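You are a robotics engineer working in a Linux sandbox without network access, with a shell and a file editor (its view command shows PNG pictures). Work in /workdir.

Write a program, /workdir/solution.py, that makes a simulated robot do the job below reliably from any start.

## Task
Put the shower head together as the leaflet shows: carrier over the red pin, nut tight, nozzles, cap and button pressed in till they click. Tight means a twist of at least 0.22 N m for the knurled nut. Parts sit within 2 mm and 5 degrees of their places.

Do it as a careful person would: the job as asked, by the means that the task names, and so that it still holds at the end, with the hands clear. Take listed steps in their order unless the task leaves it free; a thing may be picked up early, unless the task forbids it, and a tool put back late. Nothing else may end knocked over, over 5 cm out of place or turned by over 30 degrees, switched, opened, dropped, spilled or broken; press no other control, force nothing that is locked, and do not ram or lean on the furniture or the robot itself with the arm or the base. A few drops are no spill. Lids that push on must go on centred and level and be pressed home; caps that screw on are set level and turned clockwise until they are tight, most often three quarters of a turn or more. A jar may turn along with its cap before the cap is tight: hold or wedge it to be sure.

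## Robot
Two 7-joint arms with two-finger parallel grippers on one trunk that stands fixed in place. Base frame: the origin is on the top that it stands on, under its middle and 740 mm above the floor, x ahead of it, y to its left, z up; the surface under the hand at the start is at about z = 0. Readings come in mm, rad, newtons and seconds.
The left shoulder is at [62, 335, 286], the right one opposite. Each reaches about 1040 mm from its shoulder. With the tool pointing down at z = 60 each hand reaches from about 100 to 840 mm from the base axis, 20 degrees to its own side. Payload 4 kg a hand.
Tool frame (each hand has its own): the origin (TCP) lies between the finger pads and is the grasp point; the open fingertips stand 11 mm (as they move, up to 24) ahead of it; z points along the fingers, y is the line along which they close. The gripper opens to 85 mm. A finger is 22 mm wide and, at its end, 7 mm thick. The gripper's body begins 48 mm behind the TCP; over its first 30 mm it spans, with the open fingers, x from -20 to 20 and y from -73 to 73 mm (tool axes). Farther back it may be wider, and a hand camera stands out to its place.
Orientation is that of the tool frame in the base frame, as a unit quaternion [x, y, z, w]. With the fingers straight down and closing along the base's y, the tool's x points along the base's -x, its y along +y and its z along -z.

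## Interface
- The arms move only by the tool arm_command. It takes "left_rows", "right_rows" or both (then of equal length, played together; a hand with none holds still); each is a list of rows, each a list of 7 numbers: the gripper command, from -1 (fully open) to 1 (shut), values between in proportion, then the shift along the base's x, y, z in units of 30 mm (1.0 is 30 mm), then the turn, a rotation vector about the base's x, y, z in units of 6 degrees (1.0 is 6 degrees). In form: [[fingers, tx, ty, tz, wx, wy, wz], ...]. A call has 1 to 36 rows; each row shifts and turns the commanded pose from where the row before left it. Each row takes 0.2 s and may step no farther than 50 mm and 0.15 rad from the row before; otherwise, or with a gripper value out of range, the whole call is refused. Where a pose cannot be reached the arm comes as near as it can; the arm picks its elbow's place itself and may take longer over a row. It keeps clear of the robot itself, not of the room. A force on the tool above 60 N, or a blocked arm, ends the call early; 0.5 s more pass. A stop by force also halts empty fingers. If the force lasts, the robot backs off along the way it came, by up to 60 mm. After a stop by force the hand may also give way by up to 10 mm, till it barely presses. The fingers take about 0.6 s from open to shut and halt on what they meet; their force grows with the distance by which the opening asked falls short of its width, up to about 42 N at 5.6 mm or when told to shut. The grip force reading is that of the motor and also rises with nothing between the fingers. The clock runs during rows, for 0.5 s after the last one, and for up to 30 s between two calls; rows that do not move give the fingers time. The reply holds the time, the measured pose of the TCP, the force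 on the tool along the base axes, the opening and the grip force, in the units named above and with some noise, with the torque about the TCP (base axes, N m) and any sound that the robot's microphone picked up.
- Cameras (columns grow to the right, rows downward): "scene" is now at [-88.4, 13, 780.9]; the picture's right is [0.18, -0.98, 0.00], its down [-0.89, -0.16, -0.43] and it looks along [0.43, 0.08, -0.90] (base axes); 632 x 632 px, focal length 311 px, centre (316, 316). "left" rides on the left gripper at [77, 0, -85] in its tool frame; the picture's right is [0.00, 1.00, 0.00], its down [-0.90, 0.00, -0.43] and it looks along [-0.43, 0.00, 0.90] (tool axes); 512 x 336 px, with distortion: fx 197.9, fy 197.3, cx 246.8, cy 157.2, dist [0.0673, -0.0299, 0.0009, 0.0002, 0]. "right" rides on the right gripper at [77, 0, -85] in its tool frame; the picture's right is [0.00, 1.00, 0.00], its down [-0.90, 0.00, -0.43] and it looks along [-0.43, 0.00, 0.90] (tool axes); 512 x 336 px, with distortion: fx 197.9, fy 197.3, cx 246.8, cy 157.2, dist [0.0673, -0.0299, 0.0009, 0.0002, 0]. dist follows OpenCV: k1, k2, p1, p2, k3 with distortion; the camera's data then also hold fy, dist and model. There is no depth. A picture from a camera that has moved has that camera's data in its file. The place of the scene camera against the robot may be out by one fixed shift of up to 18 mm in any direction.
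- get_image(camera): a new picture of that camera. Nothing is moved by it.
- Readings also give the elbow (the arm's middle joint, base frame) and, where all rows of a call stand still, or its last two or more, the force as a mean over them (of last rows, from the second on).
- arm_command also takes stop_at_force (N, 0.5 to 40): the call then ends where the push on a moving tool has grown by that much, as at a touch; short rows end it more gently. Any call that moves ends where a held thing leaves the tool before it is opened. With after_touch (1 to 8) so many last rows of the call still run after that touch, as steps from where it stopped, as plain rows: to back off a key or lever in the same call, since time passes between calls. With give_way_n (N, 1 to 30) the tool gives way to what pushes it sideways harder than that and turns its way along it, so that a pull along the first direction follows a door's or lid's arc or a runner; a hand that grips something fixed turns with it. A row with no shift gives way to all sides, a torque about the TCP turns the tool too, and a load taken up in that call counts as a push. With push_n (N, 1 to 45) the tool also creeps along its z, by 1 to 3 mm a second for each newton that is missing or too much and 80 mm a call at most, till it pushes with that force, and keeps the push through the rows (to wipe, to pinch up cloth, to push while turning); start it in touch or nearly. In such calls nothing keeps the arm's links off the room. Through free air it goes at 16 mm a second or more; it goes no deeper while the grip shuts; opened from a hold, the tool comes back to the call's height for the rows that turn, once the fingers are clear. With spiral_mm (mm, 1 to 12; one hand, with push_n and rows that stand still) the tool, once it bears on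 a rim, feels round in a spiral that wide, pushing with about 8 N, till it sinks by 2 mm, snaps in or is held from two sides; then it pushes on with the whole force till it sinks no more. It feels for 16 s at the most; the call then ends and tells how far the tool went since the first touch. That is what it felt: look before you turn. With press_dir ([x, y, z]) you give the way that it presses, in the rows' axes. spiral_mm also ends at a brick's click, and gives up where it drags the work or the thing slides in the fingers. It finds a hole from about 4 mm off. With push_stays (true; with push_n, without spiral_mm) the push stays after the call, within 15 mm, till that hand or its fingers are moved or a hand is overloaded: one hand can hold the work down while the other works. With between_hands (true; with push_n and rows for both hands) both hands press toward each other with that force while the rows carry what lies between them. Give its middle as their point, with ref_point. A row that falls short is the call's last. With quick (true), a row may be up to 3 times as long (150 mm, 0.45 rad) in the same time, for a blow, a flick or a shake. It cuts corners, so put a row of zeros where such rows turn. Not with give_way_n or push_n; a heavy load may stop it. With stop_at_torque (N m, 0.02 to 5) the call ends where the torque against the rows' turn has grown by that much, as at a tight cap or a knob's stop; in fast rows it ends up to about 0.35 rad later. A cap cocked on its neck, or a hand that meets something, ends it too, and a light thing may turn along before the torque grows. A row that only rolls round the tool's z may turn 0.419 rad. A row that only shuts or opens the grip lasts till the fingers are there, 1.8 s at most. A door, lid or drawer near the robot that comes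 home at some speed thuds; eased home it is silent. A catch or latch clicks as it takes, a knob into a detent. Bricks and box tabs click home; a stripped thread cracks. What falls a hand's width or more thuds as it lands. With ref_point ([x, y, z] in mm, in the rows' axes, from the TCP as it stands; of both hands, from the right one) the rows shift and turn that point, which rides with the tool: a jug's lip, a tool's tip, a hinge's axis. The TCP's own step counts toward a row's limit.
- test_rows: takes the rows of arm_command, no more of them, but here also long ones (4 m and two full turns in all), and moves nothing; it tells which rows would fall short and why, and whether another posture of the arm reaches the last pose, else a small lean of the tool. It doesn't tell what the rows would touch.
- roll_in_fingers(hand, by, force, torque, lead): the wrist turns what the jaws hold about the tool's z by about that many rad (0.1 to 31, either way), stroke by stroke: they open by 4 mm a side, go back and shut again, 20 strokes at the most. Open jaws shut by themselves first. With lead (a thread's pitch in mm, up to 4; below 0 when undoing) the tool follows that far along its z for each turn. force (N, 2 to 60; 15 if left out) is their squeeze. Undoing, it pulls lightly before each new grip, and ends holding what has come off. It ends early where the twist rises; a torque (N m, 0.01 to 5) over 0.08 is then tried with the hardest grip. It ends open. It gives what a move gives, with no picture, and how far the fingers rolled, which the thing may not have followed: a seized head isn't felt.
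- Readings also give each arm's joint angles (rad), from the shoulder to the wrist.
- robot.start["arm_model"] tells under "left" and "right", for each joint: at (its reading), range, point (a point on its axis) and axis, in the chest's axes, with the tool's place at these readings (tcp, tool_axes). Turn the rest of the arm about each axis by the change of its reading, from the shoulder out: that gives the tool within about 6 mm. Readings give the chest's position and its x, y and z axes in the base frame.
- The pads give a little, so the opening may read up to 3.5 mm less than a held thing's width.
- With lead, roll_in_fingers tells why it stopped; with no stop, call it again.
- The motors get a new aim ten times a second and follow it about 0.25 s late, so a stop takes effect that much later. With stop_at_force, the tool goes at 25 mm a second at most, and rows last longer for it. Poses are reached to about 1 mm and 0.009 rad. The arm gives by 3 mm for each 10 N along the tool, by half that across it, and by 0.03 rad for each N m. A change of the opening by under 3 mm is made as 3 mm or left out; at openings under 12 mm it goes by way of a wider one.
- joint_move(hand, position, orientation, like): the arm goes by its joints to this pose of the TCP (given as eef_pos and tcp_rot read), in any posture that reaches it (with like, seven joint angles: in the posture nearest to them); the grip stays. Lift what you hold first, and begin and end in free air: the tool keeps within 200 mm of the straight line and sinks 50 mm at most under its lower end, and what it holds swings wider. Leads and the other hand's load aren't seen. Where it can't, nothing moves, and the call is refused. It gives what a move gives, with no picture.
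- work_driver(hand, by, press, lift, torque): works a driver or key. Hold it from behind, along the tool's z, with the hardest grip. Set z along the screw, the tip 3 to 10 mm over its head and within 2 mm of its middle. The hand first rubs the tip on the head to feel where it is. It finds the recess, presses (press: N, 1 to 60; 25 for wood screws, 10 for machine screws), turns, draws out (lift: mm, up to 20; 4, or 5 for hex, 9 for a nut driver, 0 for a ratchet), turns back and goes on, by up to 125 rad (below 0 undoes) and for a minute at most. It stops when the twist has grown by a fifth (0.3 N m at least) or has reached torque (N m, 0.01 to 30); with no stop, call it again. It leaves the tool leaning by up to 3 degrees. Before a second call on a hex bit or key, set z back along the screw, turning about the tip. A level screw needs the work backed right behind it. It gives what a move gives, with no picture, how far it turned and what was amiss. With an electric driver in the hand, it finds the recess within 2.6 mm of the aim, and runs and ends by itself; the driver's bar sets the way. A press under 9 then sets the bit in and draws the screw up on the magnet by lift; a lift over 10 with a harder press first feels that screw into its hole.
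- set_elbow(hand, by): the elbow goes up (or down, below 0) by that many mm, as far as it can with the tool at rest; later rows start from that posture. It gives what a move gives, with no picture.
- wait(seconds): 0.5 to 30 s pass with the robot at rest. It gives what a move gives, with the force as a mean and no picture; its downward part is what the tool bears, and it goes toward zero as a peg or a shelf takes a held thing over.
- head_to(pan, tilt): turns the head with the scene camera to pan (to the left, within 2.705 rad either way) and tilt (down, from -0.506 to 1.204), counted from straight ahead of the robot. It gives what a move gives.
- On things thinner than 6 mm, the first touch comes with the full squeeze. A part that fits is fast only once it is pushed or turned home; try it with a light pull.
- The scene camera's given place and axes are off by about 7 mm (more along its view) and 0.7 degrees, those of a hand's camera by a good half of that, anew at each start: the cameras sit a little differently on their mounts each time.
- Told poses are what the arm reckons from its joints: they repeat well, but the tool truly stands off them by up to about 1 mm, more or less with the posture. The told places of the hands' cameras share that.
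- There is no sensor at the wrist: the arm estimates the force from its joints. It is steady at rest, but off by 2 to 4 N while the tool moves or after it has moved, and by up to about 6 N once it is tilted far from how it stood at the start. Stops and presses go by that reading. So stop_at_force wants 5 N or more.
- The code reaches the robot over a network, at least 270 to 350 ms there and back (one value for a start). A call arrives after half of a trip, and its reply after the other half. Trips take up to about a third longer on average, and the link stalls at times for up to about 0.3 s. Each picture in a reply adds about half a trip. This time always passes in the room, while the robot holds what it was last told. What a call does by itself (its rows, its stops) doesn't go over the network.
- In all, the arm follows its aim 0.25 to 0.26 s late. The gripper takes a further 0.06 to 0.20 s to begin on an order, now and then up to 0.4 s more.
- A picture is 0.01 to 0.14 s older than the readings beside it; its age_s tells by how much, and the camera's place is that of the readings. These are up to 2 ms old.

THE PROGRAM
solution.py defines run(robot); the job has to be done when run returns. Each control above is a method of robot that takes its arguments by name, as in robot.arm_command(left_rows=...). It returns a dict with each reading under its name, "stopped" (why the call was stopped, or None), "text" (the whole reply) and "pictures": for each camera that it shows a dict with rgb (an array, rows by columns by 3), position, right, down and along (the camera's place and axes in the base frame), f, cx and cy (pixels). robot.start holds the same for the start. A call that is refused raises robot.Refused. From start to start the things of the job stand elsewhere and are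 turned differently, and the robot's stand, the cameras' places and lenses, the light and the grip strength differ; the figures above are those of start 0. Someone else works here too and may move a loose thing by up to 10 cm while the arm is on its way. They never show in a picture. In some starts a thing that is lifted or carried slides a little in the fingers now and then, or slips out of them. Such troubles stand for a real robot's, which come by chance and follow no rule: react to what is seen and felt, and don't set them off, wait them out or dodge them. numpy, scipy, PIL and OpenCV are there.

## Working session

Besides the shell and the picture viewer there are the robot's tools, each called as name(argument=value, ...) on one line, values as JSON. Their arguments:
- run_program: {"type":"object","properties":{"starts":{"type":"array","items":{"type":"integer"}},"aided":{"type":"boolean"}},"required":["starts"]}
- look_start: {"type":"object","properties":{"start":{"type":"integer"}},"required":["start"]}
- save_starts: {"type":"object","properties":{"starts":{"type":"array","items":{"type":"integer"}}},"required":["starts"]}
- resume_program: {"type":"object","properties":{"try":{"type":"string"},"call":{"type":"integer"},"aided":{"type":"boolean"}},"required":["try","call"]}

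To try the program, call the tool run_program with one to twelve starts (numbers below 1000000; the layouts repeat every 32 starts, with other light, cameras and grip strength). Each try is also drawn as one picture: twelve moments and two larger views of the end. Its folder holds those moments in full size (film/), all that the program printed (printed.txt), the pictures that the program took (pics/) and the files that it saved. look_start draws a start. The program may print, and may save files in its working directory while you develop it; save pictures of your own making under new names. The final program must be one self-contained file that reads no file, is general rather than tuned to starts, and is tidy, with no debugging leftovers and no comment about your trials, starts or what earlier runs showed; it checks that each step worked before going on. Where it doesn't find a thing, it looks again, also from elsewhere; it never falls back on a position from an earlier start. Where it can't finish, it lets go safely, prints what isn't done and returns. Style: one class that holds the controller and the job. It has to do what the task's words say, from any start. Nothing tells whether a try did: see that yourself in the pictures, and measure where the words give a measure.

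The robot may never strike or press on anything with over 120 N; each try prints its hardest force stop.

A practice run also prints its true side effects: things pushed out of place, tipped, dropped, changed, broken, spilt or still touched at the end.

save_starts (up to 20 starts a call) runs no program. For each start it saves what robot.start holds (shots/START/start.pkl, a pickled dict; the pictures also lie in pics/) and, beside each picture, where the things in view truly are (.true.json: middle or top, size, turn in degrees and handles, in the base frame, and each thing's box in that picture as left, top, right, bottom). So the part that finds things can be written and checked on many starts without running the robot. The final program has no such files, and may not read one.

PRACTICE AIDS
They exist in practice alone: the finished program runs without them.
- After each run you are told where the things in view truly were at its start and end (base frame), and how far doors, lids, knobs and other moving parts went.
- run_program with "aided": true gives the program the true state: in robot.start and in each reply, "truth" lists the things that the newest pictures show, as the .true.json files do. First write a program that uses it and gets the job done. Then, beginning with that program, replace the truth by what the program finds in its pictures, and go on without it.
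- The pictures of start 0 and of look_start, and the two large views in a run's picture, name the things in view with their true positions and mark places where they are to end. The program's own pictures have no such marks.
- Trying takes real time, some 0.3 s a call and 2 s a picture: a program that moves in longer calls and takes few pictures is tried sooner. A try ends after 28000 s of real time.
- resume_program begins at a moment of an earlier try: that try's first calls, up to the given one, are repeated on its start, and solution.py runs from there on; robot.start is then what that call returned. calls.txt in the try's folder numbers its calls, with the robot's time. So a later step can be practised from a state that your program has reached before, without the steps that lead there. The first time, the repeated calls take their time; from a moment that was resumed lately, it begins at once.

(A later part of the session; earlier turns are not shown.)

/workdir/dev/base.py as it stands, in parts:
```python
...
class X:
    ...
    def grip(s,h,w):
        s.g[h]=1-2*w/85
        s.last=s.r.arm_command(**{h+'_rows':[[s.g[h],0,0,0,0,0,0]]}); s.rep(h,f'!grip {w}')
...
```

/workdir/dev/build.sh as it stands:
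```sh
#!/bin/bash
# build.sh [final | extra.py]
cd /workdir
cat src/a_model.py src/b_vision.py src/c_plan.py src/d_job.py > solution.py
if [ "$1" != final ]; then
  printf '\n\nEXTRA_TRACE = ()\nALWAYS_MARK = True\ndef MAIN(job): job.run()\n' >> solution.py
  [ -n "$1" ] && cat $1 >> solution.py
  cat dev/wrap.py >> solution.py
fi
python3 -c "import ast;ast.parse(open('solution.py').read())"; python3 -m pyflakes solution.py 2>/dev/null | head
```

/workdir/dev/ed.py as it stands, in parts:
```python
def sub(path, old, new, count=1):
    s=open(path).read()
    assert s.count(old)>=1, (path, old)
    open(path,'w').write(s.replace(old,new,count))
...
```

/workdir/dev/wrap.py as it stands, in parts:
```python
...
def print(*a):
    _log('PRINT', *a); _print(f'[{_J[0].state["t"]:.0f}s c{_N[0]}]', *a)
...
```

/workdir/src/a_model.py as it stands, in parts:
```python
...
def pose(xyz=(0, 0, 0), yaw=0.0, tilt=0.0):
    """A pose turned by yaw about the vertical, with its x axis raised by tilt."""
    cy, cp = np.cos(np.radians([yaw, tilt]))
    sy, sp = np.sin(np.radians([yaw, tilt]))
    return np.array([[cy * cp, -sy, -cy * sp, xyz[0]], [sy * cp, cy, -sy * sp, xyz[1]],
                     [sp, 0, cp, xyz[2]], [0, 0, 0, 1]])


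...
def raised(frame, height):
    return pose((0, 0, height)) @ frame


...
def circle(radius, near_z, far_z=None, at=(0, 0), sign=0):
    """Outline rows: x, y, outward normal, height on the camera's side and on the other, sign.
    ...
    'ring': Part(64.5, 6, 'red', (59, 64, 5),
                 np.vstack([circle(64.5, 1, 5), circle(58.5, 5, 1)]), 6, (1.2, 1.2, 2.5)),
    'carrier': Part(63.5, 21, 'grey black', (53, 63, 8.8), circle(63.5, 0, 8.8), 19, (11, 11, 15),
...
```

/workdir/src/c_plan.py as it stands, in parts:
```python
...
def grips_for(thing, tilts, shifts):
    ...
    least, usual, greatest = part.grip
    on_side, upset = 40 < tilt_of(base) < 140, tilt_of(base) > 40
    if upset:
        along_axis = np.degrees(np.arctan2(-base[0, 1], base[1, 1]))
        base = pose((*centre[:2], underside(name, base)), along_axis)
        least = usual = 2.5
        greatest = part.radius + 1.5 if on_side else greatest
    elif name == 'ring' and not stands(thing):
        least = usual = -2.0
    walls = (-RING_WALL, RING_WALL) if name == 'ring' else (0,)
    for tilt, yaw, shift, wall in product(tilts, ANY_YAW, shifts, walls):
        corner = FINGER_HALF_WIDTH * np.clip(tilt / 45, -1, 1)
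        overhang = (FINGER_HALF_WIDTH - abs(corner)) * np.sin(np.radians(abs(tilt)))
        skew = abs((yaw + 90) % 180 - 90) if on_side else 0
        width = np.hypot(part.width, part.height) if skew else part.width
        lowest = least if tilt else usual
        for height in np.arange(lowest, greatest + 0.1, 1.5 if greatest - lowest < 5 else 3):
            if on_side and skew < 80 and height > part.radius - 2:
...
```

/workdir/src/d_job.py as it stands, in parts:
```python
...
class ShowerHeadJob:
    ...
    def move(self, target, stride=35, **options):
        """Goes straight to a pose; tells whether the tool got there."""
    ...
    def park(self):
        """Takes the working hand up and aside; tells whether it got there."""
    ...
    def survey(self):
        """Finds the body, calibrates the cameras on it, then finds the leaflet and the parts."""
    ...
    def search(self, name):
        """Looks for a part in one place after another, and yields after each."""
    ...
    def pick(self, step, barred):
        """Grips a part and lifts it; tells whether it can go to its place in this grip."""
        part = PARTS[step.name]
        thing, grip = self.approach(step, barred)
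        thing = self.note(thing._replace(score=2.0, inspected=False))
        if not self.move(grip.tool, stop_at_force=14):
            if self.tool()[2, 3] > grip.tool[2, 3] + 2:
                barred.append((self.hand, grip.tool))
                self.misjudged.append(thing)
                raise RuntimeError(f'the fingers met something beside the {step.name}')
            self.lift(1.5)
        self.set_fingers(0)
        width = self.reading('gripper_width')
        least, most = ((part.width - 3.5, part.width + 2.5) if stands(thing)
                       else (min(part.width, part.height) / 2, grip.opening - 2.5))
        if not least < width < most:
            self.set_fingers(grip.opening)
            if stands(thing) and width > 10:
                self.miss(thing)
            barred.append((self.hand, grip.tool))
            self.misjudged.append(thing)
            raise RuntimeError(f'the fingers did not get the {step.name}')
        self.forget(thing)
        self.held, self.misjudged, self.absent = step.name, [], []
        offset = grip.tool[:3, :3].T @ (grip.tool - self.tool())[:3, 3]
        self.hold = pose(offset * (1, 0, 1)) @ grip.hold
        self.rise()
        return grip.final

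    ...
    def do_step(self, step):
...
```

```bash
cd /workdir && cp solution.py dev/final_042.py && cat dev/wrap.py && dev/build.sh
```

```text
# ==== development wrapper (not part of the final program)
import pickle as _pk, time as _tm, traceback as _tb
np.set_printoptions(suppress=True, precision=1, linewidth=200)
_LOG = []; _VIEWS = []; _J = [None]; _N = [0]; _ODD = [None]
def _log(*a):
    _LOG.append(' '.join(str(x) for x in a))
_print = print
def print(*a):
    _log('PRINT', *a); _print(f'[{_J[0].state["t"]:.0f}s c{_N[0]}]', *a)
def _p6(T): return np.r_[T[:3, 3], yaw_of(T), np.degrees(np.arccos(np.clip(abs(T[2, 2]), 0, 1)))]
class _Robot:
    def __init__(s, r): s._r = r; s.start = r.start; s.Refused = r.Refused
    def __getattr__(s, name):
        def f(**kw):
            j = _J[0]; h = j.hand; _N[0] += 1
            try: out = getattr(s._r, name)(**kw)
            except s.Refused as e:
                _log(f'  c{_N[0]} {name} REFUSED', str(e)[:200], np.array(kw.get('position', 0)), np.array(kw.get('like', 0)).round(2).tolist()); raise
            if name == 'get_image':
                cam = kw['camera']; p = out['pictures'][cam]
                _VIEWS.append(dict(n=_N[0], cam=cam, pic={k: v for k, v in p.items() if k != 'rgb'}, png=cv2.imencode('.png', np.asarray(p['rgb']))[1], tool=j.tool(), w=j.reading('gripper_width'), mount=j.mount[cam].copy(), held=j.held, hold=None if j.hold is None else j.hold.copy(), body=j.body.get(h), by=_tb.extract_stack()[-3 if 0 else -1].name, stack=[x.name for x in _tb.extract_stack()[-8:]], truth=out.get('truth')))
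                _log(f'  c{_N[0]} look {cam} #{len(_VIEWS) - 1}')
                _TN = {'water filter':'filter','flow limiter':'limiter','sealing ring':'ring','nozzle carrier':'carrier','knurled nut':'nut','trim cap':'cap','mode button':'button'}
                tr = out.get('truth') or []
                if j.held and cam != 'scene':
                    c = transform(j.tool() @ j.hold, (0, 0, PARTS[j.held].height / 2))
                    m = [t for t in tr if _TN.get(t['name'], t['name']) == j.held and norm(t['centre'] - c) < 30]
                    if m:
                        m = min(m, key=lambda t: norm(t['centre'] - c)); _log('    true', *((m['centre'] - c) @ j.tool()[:3, :3]).round(1), m['tilt'])
                odd = [f"{t['name']}{t['centre']}/{t['tilt']}" for t in tr if t.get('tilt', 0) > 20]
                if odd and odd != _ODD[0]: _log('    odd', *odd); _ODD[0] = odd
                return out
            if name == 'test_rows':
                _log(f'  c{_N[0]} test_rows', {k: v for k, v in out.items() if k != 'pictures'}); return out
            extra = [x[:160] for x in out['text'].split('\n') if not x.startswith(('left_', 'right_', 't:', 'chest', 'head pan', 'left joints', 'right joints', 'stopped in', 'stops so'))]
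            opt = {k: v for k, v in kw.items() if not k.endswith('_rows') and k not in ('hand', 'position', 'orientation', 'like')}
            T = pose(out[h + '_eef_pos']); T[:3, :3] = Rotation.from_quat(out[h + '_tcp_rot']).as_matrix()
            _log(f'  c{_N[0]} {out["t"]:.0f}s {h[0]} {name[:5]}', opt or '', _p6(T), 'F', np.array(out[h + '_contact_force']).round().astype(int), 'w', out[h + '_gripper_width'], ('q %s' % np.array(out[h + '_joint angles'])) if name != 'arm_command' else '', ('STOP ' + out['stopped'][:80]) if out['stopped'] else '', extra or '')
            return out
        return f
def _trace(name):
    orig = getattr(ShowerHeadJob, name)
    def f(self, *a, **k):
        _log(name, *[x if isinstance(x, str) else getattr(x, 'name', '') for x in a[:1]])
        return orig(self, *a, **k)
    setattr(ShowerHeadJob, name, f)
for _n in ('do_step', 'pick', 'insert', 'put_down', 'press', 'park', 'measure_hold', 'check_seat', 'recover', 'calibrate', 'inspect', 'look_at', 'screw_on', 'drag_out', *EXTRA_TRACE):
    if hasattr(ShowerHeadJob, _n): _trace(_n)
_fit = fit_edges
def fit_edges(scene, outline, hubs, spread, reaches):
    n, q = _fit(scene, outline, hubs, spread, reaches); _log('    fit', np.array2string(n, precision=2), f'q{q:.2f}'); return n, q
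_ts = ShowerHeadJob.take_stock
def _take(self, *a, **k):
    r = _ts(self, *a, **k); _log('    seen', ' '.join(f'{t.name[:4]}({t.pose[0, 3]:.0f},{t.pose[1, 3]:.0f})' for t in r), 'known', len(self.things)); return r
ShowerHeadJob.take_stock = _take
_mv = ShowerHeadJob.move
def _move(self, target, *a, **k):
    r = _mv(self, target, *a, **k); _LOG[-1] += ' err ' + str(self.tool()[:3, 3] - target[:3, 3]); return r
ShowerHeadJob.move = _move
_ho = ShowerHeadJob.height_over
def _hov(self, *a):
    r = _ho(self, *a); _log(f'    height_over {r:.2f}'); return r
ShowerHeadJob.height_over = _hov
_INSP = []; _FITS = []
_TN = {'water filter':'filter','flow limiter':'limiter','sealing ring':'ring','nozzle carrier':'carrier','knurled nut':'nut','trim cap':'cap','mode button':'button'}
_bl = best_lie
def best_lie(*a, **k):
    r = _bl(*a, **k); _FITS.append(round(float(r[1]), 2)); return r
_fl = find_lie
def find_lie(views, name, centre, reach, taken, *a):
    _FITS.clear(); r, fit = _fl(views, name, centre, reach, taken, *a); idx = list(range(len(_VIEWS) - len(views), len(_VIEWS)))
    _INSP.append(dict(name=name, centre=centre, reach=reach, setting=(taken.blocks, taken.seat, [tuple(t) for t in taken.misjudged]), twins=[tuple(t) for t in taken.twins], idx=idx))
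    c = centre if r is None else transform(r, (0, 0, PARTS[name].height / 2))
    tr = [t for i in idx for t in (_VIEWS[i]['truth'] or []) if _TN.get(t['name'], t['name']) == name]
    t = min(tr, key=lambda t: norm(t['centre'] - c)) if tr else None
    _log(f'    lie #{len(_INSP) - 1}', _FITS, 'none' if r is None else f'{c.round().astype(int)} tilt {tilt_of(r):.0f}', '' if t is None else f"true {(t['centre'] - c).round().astype(int)} tilt {t['tilt']}")
    return r, fit
_mk = marking
def marking(view, name, frame):
    r = _mk(view, name, frame); c = frame[:3, 3]
    tr = [t for t in (_VIEWS[-1]['truth'] or []) if _TN.get(t['name'], t['name']) == name and norm(t['centre'] - c) < 30]
    _VIEWS[-1]['mark'] = (name, frame); _log(f'    mark {name} {r:.3f}', tr[0]['tilt'] if tr else ''); return r
_rb = rise_between
def rise_between(*a):
    r = _rb(*a)
    if r: _log('    arc', r)
    return r
def run(robot):
    j = ShowerHeadJob(_Robot(robot)); _J[0] = j; t0 = _tm.process_time()
    try:
        MAIN(j)
    finally:
        _print(f'sim {j.state["t"]:.0f}s calls {_N[0]} pics {len(_VIEWS)} cpu {_tm.process_time() - t0:.0f}s')
        open('log.txt', 'w').write('\n'.join(_LOG) + '\n'); _pk.dump(_VIEWS, open('views.pkl', 'wb')); _pk.dump(_INSP, open('insp.pkl', 'wb'))
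```

run_program(starts=[18,19])

```text
start 18: the program ran to its end; ended at 808 s after 394 calls; force stops 0; side effects: none; picture: runs/043_start18/film.png
truly, at the start (base frame, mm): water filter middle [503.0, 188.0, 10.0], turned 124.0 degrees; flow limiter middle [467.0, -64.0, 7.0], turned 79.0 degrees; sealing ring middle [795.0, -74.0, 15.0], turned 172.0 degrees; nozzle carrier middle [783.0, 138.0, 11.0], turned 75.0 degrees; spray face middle [974.0, 177.0, 14.0], turned 59.0 degrees; rain nozzle middle [241.0, 99.0, 9.0], turned -168.0 degrees; jet nozzle middle [318.0, -90.0, 9.0], turned -88.0 degrees; rain nozzle middle [359.0, -225.0, 9.0], turned 23.0 degrees; jet nozzle middle [488.0, -115.0, 9.0], turned 156.0 degrees; rain nozzle middle [659.0, -142.0, 9.0], turned 91.0 degrees; jet nozzle middle [465.0, 8.0, 9.0], turned -119.0 degrees; knurled nut middle [163.0, -53.0, 6.0], turned -73.0 degrees; trim cap middle [427.0, 99.0, 7.0], turned 8.0 degrees; mode button middle [394.0, -136.0, 8.0], turned 23.0 degrees; leaflet middle [703.0, -311.0, 133.0], turned 167.0 degrees
truly, at the end (base frame, mm): spray face middle [600.0, 34.0, 54.0], turned 60.0 degrees; rain nozzle middle [621.0, 69.0, 58.0], turned 132.0 degrees; jet nozzle middle [581.0, 0.0, 58.0], turned -148.0 degrees; rain nozzle middle [561.0, 35.0, 58.0], turned 127.0 degrees; jet nozzle middle [581.0, 69.0, 58.0], turned 157.0 degrees; rain nozzle middle [621.0, 0.0, 58.0], turned 120.0 degrees; jet nozzle middle [641.0, 35.0, 58.0], turned -119.0 degrees; knurled nut middle [600.0, 35.0, 74.0], turned -25.0 degrees; trim cap middle [600.0, 35.0, 81.0], turned 24.0 degrees; mode button middle [600.0, -83.0, 41.0], turned 23.0 degrees
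[170s c75] ring: the fingers did not get the ring
[191s c84] ring: the fingers did not get the ring
[212s c93] ring: the fingers did not get the ring
[234s c102] ring: the fingers did not get the ring
[483s c252] jet nozzle: the fingers did not get the jet nozzle
[804s c393] The shower head is put together.
sim 808s calls 394 pics 56 cpu 29s

start 19: the program ran to its end; ended at 792 s after 368 calls; force stops 0; side effects: none; picture: runs/043_start19/film.png
truly, at the start (base frame, mm): water filter middle [388.0, -93.0, 10.0], turned 86.0 degrees; flow limiter middle [230.0, -169.0, 7.0], turned -176.0 degrees; sealing ring middle [462.0, 220.0, 15.0], turned -67.0 degrees; nozzle carrier middle [211.0, 228.0, 11.0], turned -30.0 degrees; spray face middle [511.0, 405.0, 14.0], turned -171.0 degrees; rain nozzle middle [489.0, -66.0, 9.0], turned -153.0 degrees; jet nozzle middle [313.0, -59.0, 9.0], turned 4.0 degrees; rain nozzle middle [203.0, -87.0, 9.0], turned 80.0 degrees; jet nozzle middle [453.0, -13.0, 9.0], turned 0.0 degrees; rain nozzle middle [322.0, -265.0, 9.0], turned -27.0 degrees; jet nozzle middle [144.0, -39.0, 9.0], turned -135.0 degrees; knurled nut middle [507.0, -161.0, 6.0], turned 136.0 degrees; trim cap middle [370.0, -213.0, 7.0], turned -126.0 degrees; mode button middle [406.0, -29.0, 8.0], turned -41.0 degrees; leaflet middle [687.0, 21.0, 133.0], turned -96.0 degrees; ring rest middle [462.0, 220.0, 6.0], turned -67.0 degrees
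truly, at the end (base frame, mm): spray face middle [314.0, 50.0, 54.0], turned 150.0 degrees; rain nozzle middle [350.0, 70.0, 58.0], turned -64.0 degrees; jet nozzle middle [315.0, 90.0, 58.0], turned -83.0 degrees; rain nozzle middle [280.0, 70.0, 58.0], turned 22.0 degrees; jet nozzle middle [280.0, 30.0, 58.0], turned 44.0 degrees; rain nozzle middle [315.0, 10.0, 58.0], turned -86.0 degrees; jet nozzle middle [350.0, 30.0, 58.0], turned -151.0 degrees; knurled nut middle [315.0, 50.0, 74.0], turned -132.0 degrees; trim cap middle [315.0, 50.0, 82.0], turned -111.0 degrees; mode button middle [433.0, 50.0, 40.0], turned -41.0 degrees
[789s c367] The shower head is put together.
sim 792s calls 368 pics 70 cpu 51s
```

```bash
cd /workdir && awk '/do_step ring/,/do_step carrier/' runs/043_start18/log.txt | cut -c1-230 | head -130
```

```text
do_step ring
pick ring
park
  c67 155s l joint  [499.7 330.1 599.7   0.   40. ] F [-1  1 -1] w 21.2 q [ 0.1 -0.1  0.1  1.2  0.   1.3 -0. ]  
  c68 157s r arm_c  [ 499.9 -329.7  600.    -0.1   40.1] F [-1  1  0] w 18.8   
  c69 161s r joint  [ 754.1 -127.1  134.7  -29.7    8.2] F [0 3 2] w 18.8 q [ 0.3  1.1  0.   0.5  0.1  1.4 -0.8]  
  c70 look right #18
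    seen ring(793,-75) known 12
    fit [0.95 0.76 0.   0.   0.   0.  ] q0.99
  c71 164s r arm_c  [ 767.4 -130.5  135.2  -14.9    8.2] F [-1  1  3] w 18.8    err [-0.   0.2  0.2]
  c72 165s r arm_c  [ 777.7 -134.    62.7  -15.     8.3] F [-2  2  3] w 18.8    err [ 0.7 -0.8  1.6]
  c73 167s r arm_c {'stop_at_force': 14} [ 777.  -133.6   38.9  -15.     8.2] F [-2  2  3] w 18.8    err [-0.  -0.4 -0.2]
  c74 168s r arm_c  [ 777.2 -133.9   40.9  -15.1    7.9] F [-1  1  6] w 0.0   
  c75 170s r arm_c  [ 777.4 -133.9   38.4  -15.     7.9] F [-1  1  2] w 18.8   
PRINT ring: the fingers did not get the ring
recover
  c76 171s r arm_c  [ 777.3 -133.1   64.2  -15.1    8. ] F [-2  2 -1] w 18.8    err [0.3 0.1 0.1]
  c77 172s r arm_c  [ 766.9 -130.5  134.6  -15.     7.9] F [-1  1  1] w 18.8    err [-0.5  0.2 -0.4]
pick ring
  c78 183s r joint  [ 767.1 -130.8  135.   164.9    8.2] F [-3  1  1] w 18.8 q [ 0.3  1.1 -0.   0.5  0.1  1.4  2.6]  
  c79 look right #19
    seen ring(793,-72) known 12
    fit [ 1.47 -0.02  0.    0.    0.    0.  ] q0.86
  c80 185s r arm_c  [ 767.4 -128.4  135.   164.9    8.2] F [-3  1  1] w 18.8    err [0.1 0.2 0. ]
  c81 186s r arm_c  [ 776.3 -131.2   60.9  165.     8. ] F [-2  2  0] w 18.8    err [-0.6  0.  -0.2]
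  c82 188s r arm_c {'stop_at_force': 14} [ 776.1 -131.2   39.   165.     8. ] F [-1  2  2] w 18.8    err [-0.8  0.  -0.1]
  c83 189s r arm_c  [ 776.6 -131.1   40.6  165.     8. ] F [0 2 4] w 0.0   
  c84 191s r arm_c  [ 776.8 -131.4   40.8  165.     8. ] F [-1  1  5] w 18.8   
PRINT ring: the fingers did not get the ring
recover
  c85 192s r arm_c  [ 776.4 -131.7   63.7  165.     8. ] F [0 3 0] w 18.8    err [-0.5 -0.5 -0.4]
  c86 193s r arm_c  [ 767.  -128.5  134.7  165.     8. ] F [-2  2  0] w 18.8    err [-0.3  0.1 -0.3]
pick ring
  c87 204s r joint  [762.  -10.7 134.8  -0.   22. ] F [0 0 2] w 18.8 q [ 0.5  1.   0.   0.8  0.2  1.  -0.6]  
  c88 look right #20
    seen spra(972,176) ring(796,-62) carr(782,138) known 12
    fit [-0.81 -0.03  0.    0.    0.    0.  ] q0.69
  c89 206s r arm_c  [762.9  -1.4 135.3   0.   22. ] F [-1 -1  2] w 18.8    err [ 0.  -0.8  0.3]
  c90 208s r arm_c  [791.4  -1.   62.   -0.   22. ] F [ 0  0 -1] w 18.8    err [ 0.3 -0.4 -0.2]
  c91 209s r arm_c {'stop_at_force': 14} [791.2  -0.2  40.1  -0.   22. ] F [-1  2  1] w 18.8    err [ 0.1  0.4 -0.1]
  c92 211s r arm_c  [791.2  -0.3  41.8  -0.   22. ] F [-1  3  3] w 0.0   
  c93 212s r arm_c  [791.5   0.2  42.   -0.   22.1] F [0 2 3] w 18.8   
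PRINT ring: the fingers did not get the ring
recover
  c94 213s r arm_c  [790.8  -0.5  65.3  -0.   22. ] F [ 0  1 -1] w 18.8    err [-0.3  0.1  0.1]
  c95 215s r arm_c  [762.9  -1.2 134.9  -0.   22.1] F [-2  0  3] w 18.8    err [ 0.  -0.6 -0.1]
pick ring
  c96 226s r joint  [ 762.8   -0.7  134.9 -180.    22. ] F [0 1 1] w 18.8 q [ 0.5  1.1 -0.   0.7  0.2  1.   2.5]  
  c97 look right #21
    seen ring(795,-72) carr(783,138) known 12
    fit [ 1.4  -0.83  0.    0.    0.    0.  ] q0.87
  c98 228s r arm_c  [ 763.2  -10.9  135.3 -179.9   22. ] F [-2  0  2] w 18.8    err [-0.6  0.3  0.3]
  c99 229s r arm_c  [ 792.6  -11.5   63.1 -180.    22. ] F [-1  1  1] w 18.8    err [ 0.6 -0.3  0.9]
  c100 231s r arm_c {'stop_at_force': 14} [ 792.   -11.7   39.6 -179.8   21.9] F [-1  1  0] w 18.8    err [ 0.  -0.5 -0.6]
  c101 232s r arm_c  [ 792.1  -11.1   41.7 -180.    22. ] F [-1  1  2] w 0.0   
  c102 234s r arm_c  [ 792.1  -10.9   41.8 -179.9   22. ] F [-1  1  2] w 18.8   
PRINT ring: the fingers did not get the ring
recover
  c103 235s r arm_c  [ 791.5  -11.1   65.  -180.    22. ] F [-3  3 -2] w 18.8    err [-0.5  0.1 -0.2]
  c104 236s r arm_c  [ 763.7  -11.4  135.7 -179.9   22.1] F [-1  3  0] w 18.8    err [-0.1 -0.2  0.7]
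pick ring
park
  c105 246s r joint  [ 499.8 -330.   599.9    0.4   40. ] F [ 0 -1  3] w 18.8 q [ 0.  -0.1  0.   1.2  0.   1.3  0. ]  
  c106 247s l arm_c  [499.8 329.9 599.7  -0.1  40. ] F [-1  1 -1] w 18.0   
  c107 251s l joint  [764.1 -10.9 134.7   0.2  22.3] F [1 0 0] w 18.0 q [ 0.5  1.1  0.   0.7  0.2  1.  -0.6]  
  c108 look left #22
    seen spra(975,176) ring(797,-82) carr(785,138) known 12
    fit [-0.24 -0.82  0.    0.    0.    0.  ] q0.70
  c109 254s l arm_c  [763.7 -21.8 135.9   0.1  22.3] F [0 0 0] w 18.0    err [-0.3 -0.4  0.9]
  c110 256s l arm_c  [793.1 -20.8  62.5  -0.2  22. ] F [1 0 0] w 18.0    err [0.9 0.6 0.3]
  c111 257s l arm_c {'stop_at_force': 14} [792.7 -20.8  40.9  -0.2  22. ] F [0 0 0] w 18.0    err [0.5 0.6 0.7]
  c112 260s l arm_c  [793.  -20.9  41.   -0.2  22. ] F [0 0 2] w 5.2   
  c113 261s l arm_c  [791.7 -21.4  64.3  -0.2  22. ] F [0 0 0] w 5.2    err [-0.5  0.  -0.9]
  c114 262s l arm_c  [763.9 -21.5 134.8  -0.2  22. ] F [0 0 1] w 5.2    err [-0.1 -0.1 -0.2]
insert ring
  c115 268s l joint  [643.9  83.2 135.3 -60.2  22. ] F [0 0 0] w 5.2 q [ 0.3  0.7 -0.   1.4 -0.4  0.7  1. ]  
measure_hold
  c116 look left #23
    fit [ 0.2  -0.66  0.25  0.1  -0.61 -0.  ] q0.96
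    fit [-0.64 -0.73 -0.04 -1.12  2.38  0.72] q0.94
    fit [-0.56 -0.73 -0.03 -1.14  3.89  0.79] q0.94
    fit [ 0.2  -0.66  0.25  0.1  -0.61 -0.  ] q0.96
    fit [ 0.22 -0.67  0.27  0.08  0.89  0.02] q0.95
  c117 270s l arm_c  [643.1  84.6 135.3 -60.1  22.4] F [0 1 0] w 5.2    err [0.2 0.7 0.3]
  c118 272s l arm_c  [651.2  69.   84.6 -60.1  22.4] F [0 1 0] w 5.2    err [-0.1 -0.   0.5]
  c119 272s l arm_c  [651.6  69.3  77.7 -60.   22.4] F [0 0 0] w 5.2    err [ 0.3  0.3 -0.4]
  c120 274s l arm_c  [651.5  69.2  72.5 -60.   22.4] F [-1  0  1] w 5.2    err [ 0.2  0.2 -0.5]
  c121 275s l arm_c  [651.3  69.1  72.4 -60.1  22.4] F [-1  0  1] w 11.9   
  c122 276s l arm_c  [650.8  69.2  98.  -60.1  22.4] F [0 0 0] w 11.9    err [-0.5  0.2  0. ]
  c123 278s l arm_c  [643.4  82.4 135.5 -60.2  22.5] F [1 0 0] w 11.9    err [-0.3 -0.   0.5]
check_seat ring
  c124 look left #24
    fit [-1.5   0.7   0.51 -2.11 -6.49 -0.02] q0.72
do_step carrier
```

```bash
cd /workdir && grep -n -B22 -A3 "did not get the jet" runs/043_start18/log.txt | cut -c1-200
```

```text
360-    height_over 1.20
361-  c238 462s r arm_c {'push_n': 25} [640.9  35.6  81.2  89.8   0.4] F [-7 -3 26] w 18.0   ['heard: snap']
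362-  c239 463s r arm_c  [640.8  35.5  81.2  89.9   0.5] F [-7 -3 24] w 18.0    err [-0.1 -0.1 -0.5]
363-  c240 466s r arm_c  [639.9  35.   80.9  89.8   0.4] F [-1  2  2] w 24.4   
364-  c241 467s r arm_c  [640.4  34.4  89.4  89.8   0. ] F [-1  0 -1] w 24.4    err [ -0.5  -1.2 -17.3]
365-  c242 468s r arm_c  [640.2  35.5 106.   89.8   0.4] F [-1  1  1] w 24.4    err [-0.7 -0.1 -0.7]
366-  c243 469s r arm_c  [640.2  35.4 134.2  89.8   0.4] F [-2 -1  1] w 24.4    err [-0.6 -0.  -0.8]
367-do_step jet nozzle
368-pick jet nozzle
369-  c244 470s r arm_c  [640.5  35.5 134.7  89.8   0.4] F [-2 -1  1] w 30.4   
370-  c245 474s r joint  [ 487.  -175.1  135.2   90.     0.1] F [0 1 1] w 30.4 q [ 0.3  0.5 -0.   1.7  0.   0.9  1.2]  
371-  c246 look right #39
372-    seen jet (317,-90) butt(393,-136) jet (488,-115) known 6
373-    fit [-0.33  1.1   0.    0.    0.    0.  ] q0.64
374-  c247 476s r arm_c  [ 487.4 -113.8  135.    89.8    0.3] F [-1  1  1] w 30.4    err [0.2 0.4 0. ]
375-  c248 478s r arm_c  [ 487.6 -113.9   54.1   90.     0.1] F [-2  0  0] w 30.4    err [ 0.4  0.3 -0.5]
376-  c249 look right #40
377-    fit [-0.57 -0.11  0.    0.    0.    0.  ] q1.00
378-    mark jet nozzle 0.047 
379-  c250 480s r arm_c {'stop_at_force': 14} [ 486.9 -114.1   32.5   90.     0.2] F [-1  2  2] w 30.4    err [-0.3  0.1 -0.1]
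380-  c251 482s r arm_c  [ 486.9 -114.1   32.8   90.     0.2] F [-1  2  2] w 0.0   
381-  c252 483s r arm_c  [ 486.8 -114.1   32.7   90.     0.2] F [-1  2  2] w 30.7   
382:PRINT jet nozzle: the fingers did not get the jet nozzle
383-recover
384-  c253 484s r arm_c  [ 487.6 -114.3   57.6   90.     0.2] F [-1  1 -1] w 30.7    err [ 0.4 -0.1 -0. ]
385-  c254 486s r arm_c  [ 487.4 -114.3  135.3   90.     0.2] F [-2  1  0] w 30.7    err [ 0.2 -0.1  0.3]
```

```bash
cd /workdir && cat > dev/ringstat.py <<'EOF'
import glob,re,numpy as np,sys
for f in sorted(glob.glob('runs/*/log.txt')):
    if int(f.split('/')[1][:3])<int(sys.argv[1]): continue
    L=open(f).read().split('\n'); inring=False
    for i,l in enumerate(L):
        if l.startswith('do_step'): inring = l.startswith('do_step ring')
        if inring and "'stop_at_force': 14" in l:
            def P(l):
                m=re.search(r'([lr]) arm_c.*?\[([^\]]*)\] F \[([^\]]*)\] w ([\d.]+)',l); 
                return (m.group(1),np.array(m.group(2).split(),float),m.group(3).split(),float(m.group(4))) if m else None
            a,b=P(l),P(L[i+1])
            if not a or not b: continue
            t=np.radians(a[1][4]); corner=a[1][2]-24.645*np.cos(t)-11*np.sin(t)
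            print(f.split('/')[1],a[0],a[1][:2].round(),'tilt',a[1][4],'corner %.1f'%corner,'rise %.1f'%(b[1][2]-a[1][2]),'Fz',a[2][2],b[2][2],'w',b[3])
EOF
python3 dev/ringstat.py 20 | tail -75
```

```text
022_start12 l [273.  77.] tilt 0.2 corner 13.2 rise -0.1 Fz 1 0 w 6.5
022_start15 l [777. -32.] tilt 22.0 corner 12.6 rise 0.7 Fz 0 0 w 5.3
022_start39 l [462. 232.] tilt 0.1 corner 13.2 rise 0.0 Fz 1 1 w 6.8
022_start5 r [ 701. -106.] tilt 0.1 corner 12.7 rise 0.4 Fz 0 0 w 6.8
022_start7 l [461. 233.] tilt 0.0 corner 12.9 rise -0.2 Fz 2 2 w 6.8
025_start0 l [440. 298.] tilt 0.0 corner 13.1 rise 0.1 Fz 2 2 w 6.0
025_start0 l [351. 157.] tilt 28.9 corner 11.7 rise 0.0 Fz 4 2 w 6.4
025_start5 r [ 701. -106.] tilt 0.2 corner 12.5 rise 0.7 Fz 1 1 w 6.8
025_start5 r [597.   2.] tilt 21.7 corner 56.7 rise 0.4 Fz 0 0 w 6.8
026_start1 r [ 723. -115.] tilt 0.1 corner 12.7 rise 0.5 Fz 4 4 w 6.5
026_start12 l [273.  78.] tilt 0.2 corner 13.6 rise -0.1 Fz 1 1 w 6.5
026_start15 l [778. -31.] tilt 21.9 corner 13.2 rise 0.0 Fz 0 0 w 5.3
026_start37 r [ 702. -106.] tilt 0.1 corner 12.9 rise 0.2 Fz 0 0 w 6.8
026_start5 r [ 701. -105.] tilt 0.0 corner 12.2 rise 0.4 Fz 1 1 w 6.8
026_start7 l [461. 232.] tilt 0.1 corner 13.0 rise 0.2 Fz 2 2 w 6.8
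027_start2 l [454. 271.] tilt 0.1 corner 12.9 rise 0.0 Fz 0 0 w 6.3
027_start2 l [410. -50.] tilt 5.3 corner 38.7 rise 0.1 Fz 2 2 w 6.7
027_start5 r [704. -90.] tilt 0.3 corner 13.2 rise -0.2 Fz 1 1 w 6.8
027_start5 l [596.  65.] tilt 26.7 corner 55.2 rise 0.5 Fz 1 1 w 6.1
028_start12 l [273.  77.] tilt 0.1 corner 12.9 rise 0.1 Fz 1 0 w 6.5
028_start2 l [454. 271.] tilt 0.1 corner 13.2 rise 0.0 Fz 0 0 w 6.3
029_start12 r [333.  17.] tilt 0.3 corner 13.5 rise 0.0 Fz 2 2 w 6.5
029_start12 r [392.  39.] tilt 6.9 corner 12.7 rise 0.9 Fz 1 3 w 0.0
029_start12 r [408. 148.] tilt 3.4 corner 3.6 rise 0.5 Fz 1 1 w 0.0
029_start12 r [392.  32.] tilt 7.3 corner 12.4 rise 0.1 Fz 0 0 w 0.0
029_start12 r [399.  54.] tilt 6.8 corner 12.5 rise 0.4 Fz 1 2 w 0.0
029_start12 r [392.  53.] tilt 7.1 corner 12.9 rise 0.5 Fz 0 0 w 0.0
029_start12 r [400.  55.] tilt 2.6 corner 16.6 rise 0.3 Fz -2 -2 w 0.0
029_start12 r [430. 155.] tilt 0.1 corner 1.4 rise -0.2 Fz 1 2 w 6.8
029_start3 r [403. 202.] tilt 0.1 corner 12.1 rise 0.8 Fz 3 3 w 6.4
030_start12 l [334. 139.] tilt 0.2 corner 13.3 rise -0.1 Fz 0 0 w 6.5
030_start12 l [413.  87.] tilt 8.1 corner 13.0 rise 0.1 Fz 1 1 w 6.8
030_start12 l [ 200. -231.] tilt 0.1 corner 0.7 rise 0.3 Fz 1 1 w 6.8
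030_start4 l [383. 236.] tilt 0.2 corner 12.7 rise 0.2 Fz -1 0 w 6.4
030_start4 l [358. 119.] tilt 3.0 corner 8.5 rise 1.6 Fz 0 0 w 6.4
030_start4 l [525. 330.] tilt 0.3 corner 1.0 rise 0.2 Fz 0 0 w 6.4
031_start10 l [355. 320.] tilt 0.1 corner 13.2 rise 0.2 Fz -1 -1 w 6.5
031_start13 l [401. 221.] tilt 0.0 corner 13.4 rise 0.1 Fz 0 0 w 6.8
031_start14 l [384. 375.] tilt 0.2 corner 12.8 rise 0.1 Fz -1 0 w 6.7
031_start3 r [403. 202.] tilt 0.1 corner 13.1 rise -0.2 Fz 1 1 w 6.4
031_start4 l [383. 235.] tilt 0.3 corner 12.7 rise 0.3 Fz 0 0 w 6.4
031_start6 l [373. 300.] tilt 0.2 corner 12.6 rise 0.2 Fz -1 0 w 6.5
031_start8 r [715. -87.] tilt 0.2 corner 12.9 rise 0.3 Fz 1 0 w 6.0
031_start8 r [763.  -8.] tilt 13.9 corner 8.6 rise 0.6 Fz -1 0 w 6.5
031_start8 r [234. 108.] tilt 0.1 corner 0.9 rise 0.3 Fz -1 -1 w 6.5
031_start9 l [392. 249.] tilt 0.2 corner 13.5 rise 0.2 Fz 0 0 w 6.3
032_start14 l [385. 375.] tilt 0.2 corner 13.4 rise -0.1 Fz -1 -1 w 6.7
032_start5 r [ 701. -105.] tilt 0.0 corner 13.0 rise 0.3 Fz 0 1 w 6.8
032_start8 r [716. -86.] tilt 0.0 corner 13.2 rise 0.4 Fz -1 -1 w 6.0
032_start8 r [758. -11.] tilt 14.7 corner 12.7 rise 0.5 Fz 0 0 w 5.6
032_start8 r [764. -14.] tilt 13.8 corner 8.3 rise 1.3 Fz -1 1 w 5.6
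032_start8 r [237.  79.] tilt 0.1 corner 1.0 rise -0.3 Fz 0 0 w 6.5
033_start5 r [ 701. -105.] tilt 0.3 corner 13.2 rise 0.1 Fz 0 0 w 6.8
036_start32 l [502. 237.] tilt 0.3 corner 13.2 rise 0.2 Fz 0 0 w 5.9
036_start33 r [ 720. -100.] tilt 0.2 corner 12.5 rise 0.5 Fz 0 0 w 6.4
036_start34 l [393. 210.] tilt 0.2 corner 13.1 rise -0.1 Fz 0 0 w 6.5
036_start34 l [ 164. -136.] tilt 0.2 corner 0.9 rise 0.1 Fz 0 0 w 6.7
036_start39 l [400. 170.] tilt 0.3 corner 13.7 rise 0.1 Fz 1 0 w 6.8
036_start47 l [820.  69.] tilt 22.3 corner 13.0 rise 0.5 Fz 0 1 w 5.3
041_start106 l [354. 320.] tilt 0.3 corner 13.0 rise 0.2 Fz 2 2 w 5.9
041_start136 r [716. -86.] tilt 0.1 corner 12.5 rise 0.4 Fz 3 4 w 6.0
041_start140 l [333. 139.] tilt 0.1 corner 13.1 rise -0.1 Fz -1 0 w 6.4
041_start166 l [373. 300.] tilt 0.2 corner 12.7 rise 0.2 Fz 4 4 w 6.4
041_start167 l [399. 171.] tilt 0.2 corner 13.1 rise -0.2 Fz 0 0 w 6.8
041_start39 l [400. 170.] tilt 0.2 corner 13.3 rise 0.1 Fz 0 1 w 6.8
041_start43 l [390. 282.] tilt 0.1 corner 12.9 rise 0.3 Fz -1 -1 w 6.8
041_start74 l [440. 234.] tilt 0.1 corner 12.6 rise 0.4 Fz 1 1 w 6.2
041_start77 l [401. 222.] tilt 0.1 corner 12.9 rise 0.3 Fz 1 1 w 6.8
041_start97 r [720. -99.] tilt 0.1 corner 12.8 rise 0.8 Fz 1 0 w 6.5
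043_start18 r [ 777. -134.] tilt 8.2 corner 12.9 rise 2.0 Fz 3 6 w 0.0
043_start18 r [ 776. -131.] tilt 8.0 corner 13.1 rise 1.6 Fz 2 4 w 0.0
043_start18 r [791.  -0.] tilt 22.0 corner 13.1 rise 1.7 Fz 1 3 w 0.0
043_start18 r [792. -12.] tilt 21.9 corner 12.6 rise 2.1 Fz 0 2 w 0.0
043_start18 l [793. -21.] tilt 22.0 corner 13.9 rise 0.1 Fz 0 2 w 5.2
043_start19 l [515. 251.] tilt 0.1 corner 12.8 rise 0.4 Fz 2 2 w 5.9
```

```bash
cd /workdir && grep -E "^do_step|height_over|calibrate" runs/043_start18/log.txt | tr '\n' ' ' | cut -c1-1500; echo; grep -A40 "^calibrate" runs/043_start18/log.txt | grep "fit \[" | head -3; grep -E "height_over" -B1 runs/043_start18/log.txt | cut -c1-150 | head -60
```

```text
calibrate right calibrate left do_step filter     height_over -0.10 do_step limiter     height_over -0.10 do_step ring do_step carrier     height_over 0.00 do_step rain nozzle     height_over 1.00 do_step rain nozzle     height_over 0.40 do_step rain nozzle     height_over 0.60 do_step jet nozzle     height_over 1.20 do_step jet nozzle     height_over 0.80 do_step jet nozzle     height_over 0.60 do_step spray face     height_over 0.00 do_step nut do_step cap     height_over 1.40 do_step button     height_over 1.40 

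    fit [ 1.69 -0.38 -7.38 -0.83  0.02  0.18  0.68  0.38 -0.22] q0.95
    fit [ 2.33 -3.    0.25 -0.08  0.44  0.45  4.61  2.   -0.21] q0.97
    fit [ 0.46 -0.51  0.    0.    0.    0.  ] q0.96
  c45 124s l arm_c {'stop_at_force': 11} [600.    1.1  52.6 -90.2   0.2] F [ 0 -1  2] w 22.0    err [-0.3 -0.4  0.4]
    height_over -0.10
--
  c62 146s l arm_c {'stop_at_force': 11} [600.6   1.5  63.2 -90.1   0.1] F [ 1 -1  2] w 14.5    err [ 0.3 -0.1  0.4]
    height_over -0.10
--
  c156 332s l arm_c {'stop_at_force': 11} [600.5  34.9  81.4  89.6   0.2] F [0 0 1] w 20.0    err [ 0.1 -0.1  0.5]
    height_over 0.00
--
  c176 363s r arm_c {'stop_at_force': 11} [620.2  -0.1  83.2  29.7   0.2] F [-2  0  3] w 22.0    err [ 0.3 -0.1  1.5]
    height_over 1.00
--
  c196 395s r arm_c {'stop_at_force': 11} [620.5  69.7  82.2 -30.3   0. ] F [0 2 3] w 22.0    err [0.5 0.3 0.9]
    height_over 0.40
--
  c217 431s r arm_c {'stop_at_force': 11} [560.5  34.7  82.4  89.8   0.3] F [0 1 4] w 21.5    err [0.4 0.3 1.1]
    height_over 0.60
--
  c237 460s r arm_c {'stop_at_force': 11} [640.1  34.7  82.5  89.8   0.2] F [0 0 3] w 18.0    err [-0.  -0.   1.7]
    height_over 1.20
--
  c269 509s r arm_c {'stop_at_force': 11} [580.4  69.6  82.3  29.9   0.3] F [1 2 2] w 17.7    err [0.1 0.2 1.3]
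    height_over 0.80
--
  c289 541s r arm_c {'stop_at_force': 11} [580.4   0.3  82.  -30.    0. ] F [0 2 5] w 18.0    err [0.3 0.2 1.1]
    height_over 0.60
--
  c329 612s l arm_c {'stop_at_force': 11} [600.7  34.6  83.9  14.7   0. ] F [1 0 2] w 34.8    err [ 0.  -0.4  0.5]
    height_over 0.00
--
  c365 765s l arm_c {'stop_at_force': 11} [600.3  35.1 103.8 -30.3   0.1] F [-1 -1  1] w 29.6    err [ 0.3 -0.5  0.2]
    height_over 1.40
--
  c386 795s l arm_c {'stop_at_force': 11} [600.4 -83.7  63.2 -30.3   0.2] F [-1  1  1] w 20.9    err [0.3 0.  0.2]
    height_over 1.40
```

```bash
cd /workdir && rm -rf src_v4 && cp -r src src_v4 && cat dev/ed.py && python3 - <<'EOF'
exec(open('dev/ed.py').read())
sub(A, "np.vstack([circle(64.5, 1, 5), circle(58.5, 5, 1)]), 6, (1.2, 1.2, 2.5)),", "np.vstack([circle(64.5, 1, 5), circle(58.5, 5, 1)]), 6, (-2, -0.5, 2.5)),")
sub(C, "        least = usual = -2.0\n", "        usual = least\n")
sub(D, """        if not self.move(grip.tool, stop_at_force=14):
""", """        # The ring is so thin that the fingertips have to touch the table if it lies there.
        sink = 1.5 if step.name == 'ring' and thing.pose[2, 3] < 1 else 0
        if not self.move(raised(grip.tool, -sink), stop_at_force=14):
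""")
EOF
cat > dev/x_ring.py <<'EOF'

def MAIN(job):
    job.survey()
    job.remaining = job.remaining[2:]
    try:
        job.do_step(job.remaining[0])
    except RuntimeError as e:
        print('Stopped', e)
    job.park()
EOF
dev/build.sh dev/x_ring.py; ls dev
```

```text
def sub(path, old, new, count=1):
    s=open(path).read()
    assert s.count(old)>=1, (path, old)
    open(path,'w').write(s.replace(old,new,count))
def between(path, first, after, new):
    s=open(path).read(); a=s.index(first); b=s.index(after,a) if after else len(s)
    open(path,'w').write(s[:a]+new+s[b:])
A,B,C,D=('/workdir/src/'+n for n in ('a_model.py','b_vision.py','c_plan.py','d_job.py')); W='/workdir/dev/wrap.py'
base.py
build.sh
col.py
drop.sh
e0.npy
e_left.npy
e_right.npy
ed.py
final_042.py
first_ok.py
geo.py
kin_test.py
lib.py
m1.py
m2.py
m3.py
m4.py
ringstat.py
show.sh
slides.py
summ.py
t_blob.py
t_det.py
t_hand.py
t_held.py
t_lie.py
t_orange.py
t_prof.py
t_rest.py
t_scene.py
t_seat.py
t_seat2.py
t_seat3.py
v_ends.py
v_hold.py
v_insp.py
v_run.py
wrap.py
x_drop.py
x_flip.py
x_lean.py
x_look.py
x_nook.py
x_rest.py
x_ring.py
x_small.py
x_turn.py
```

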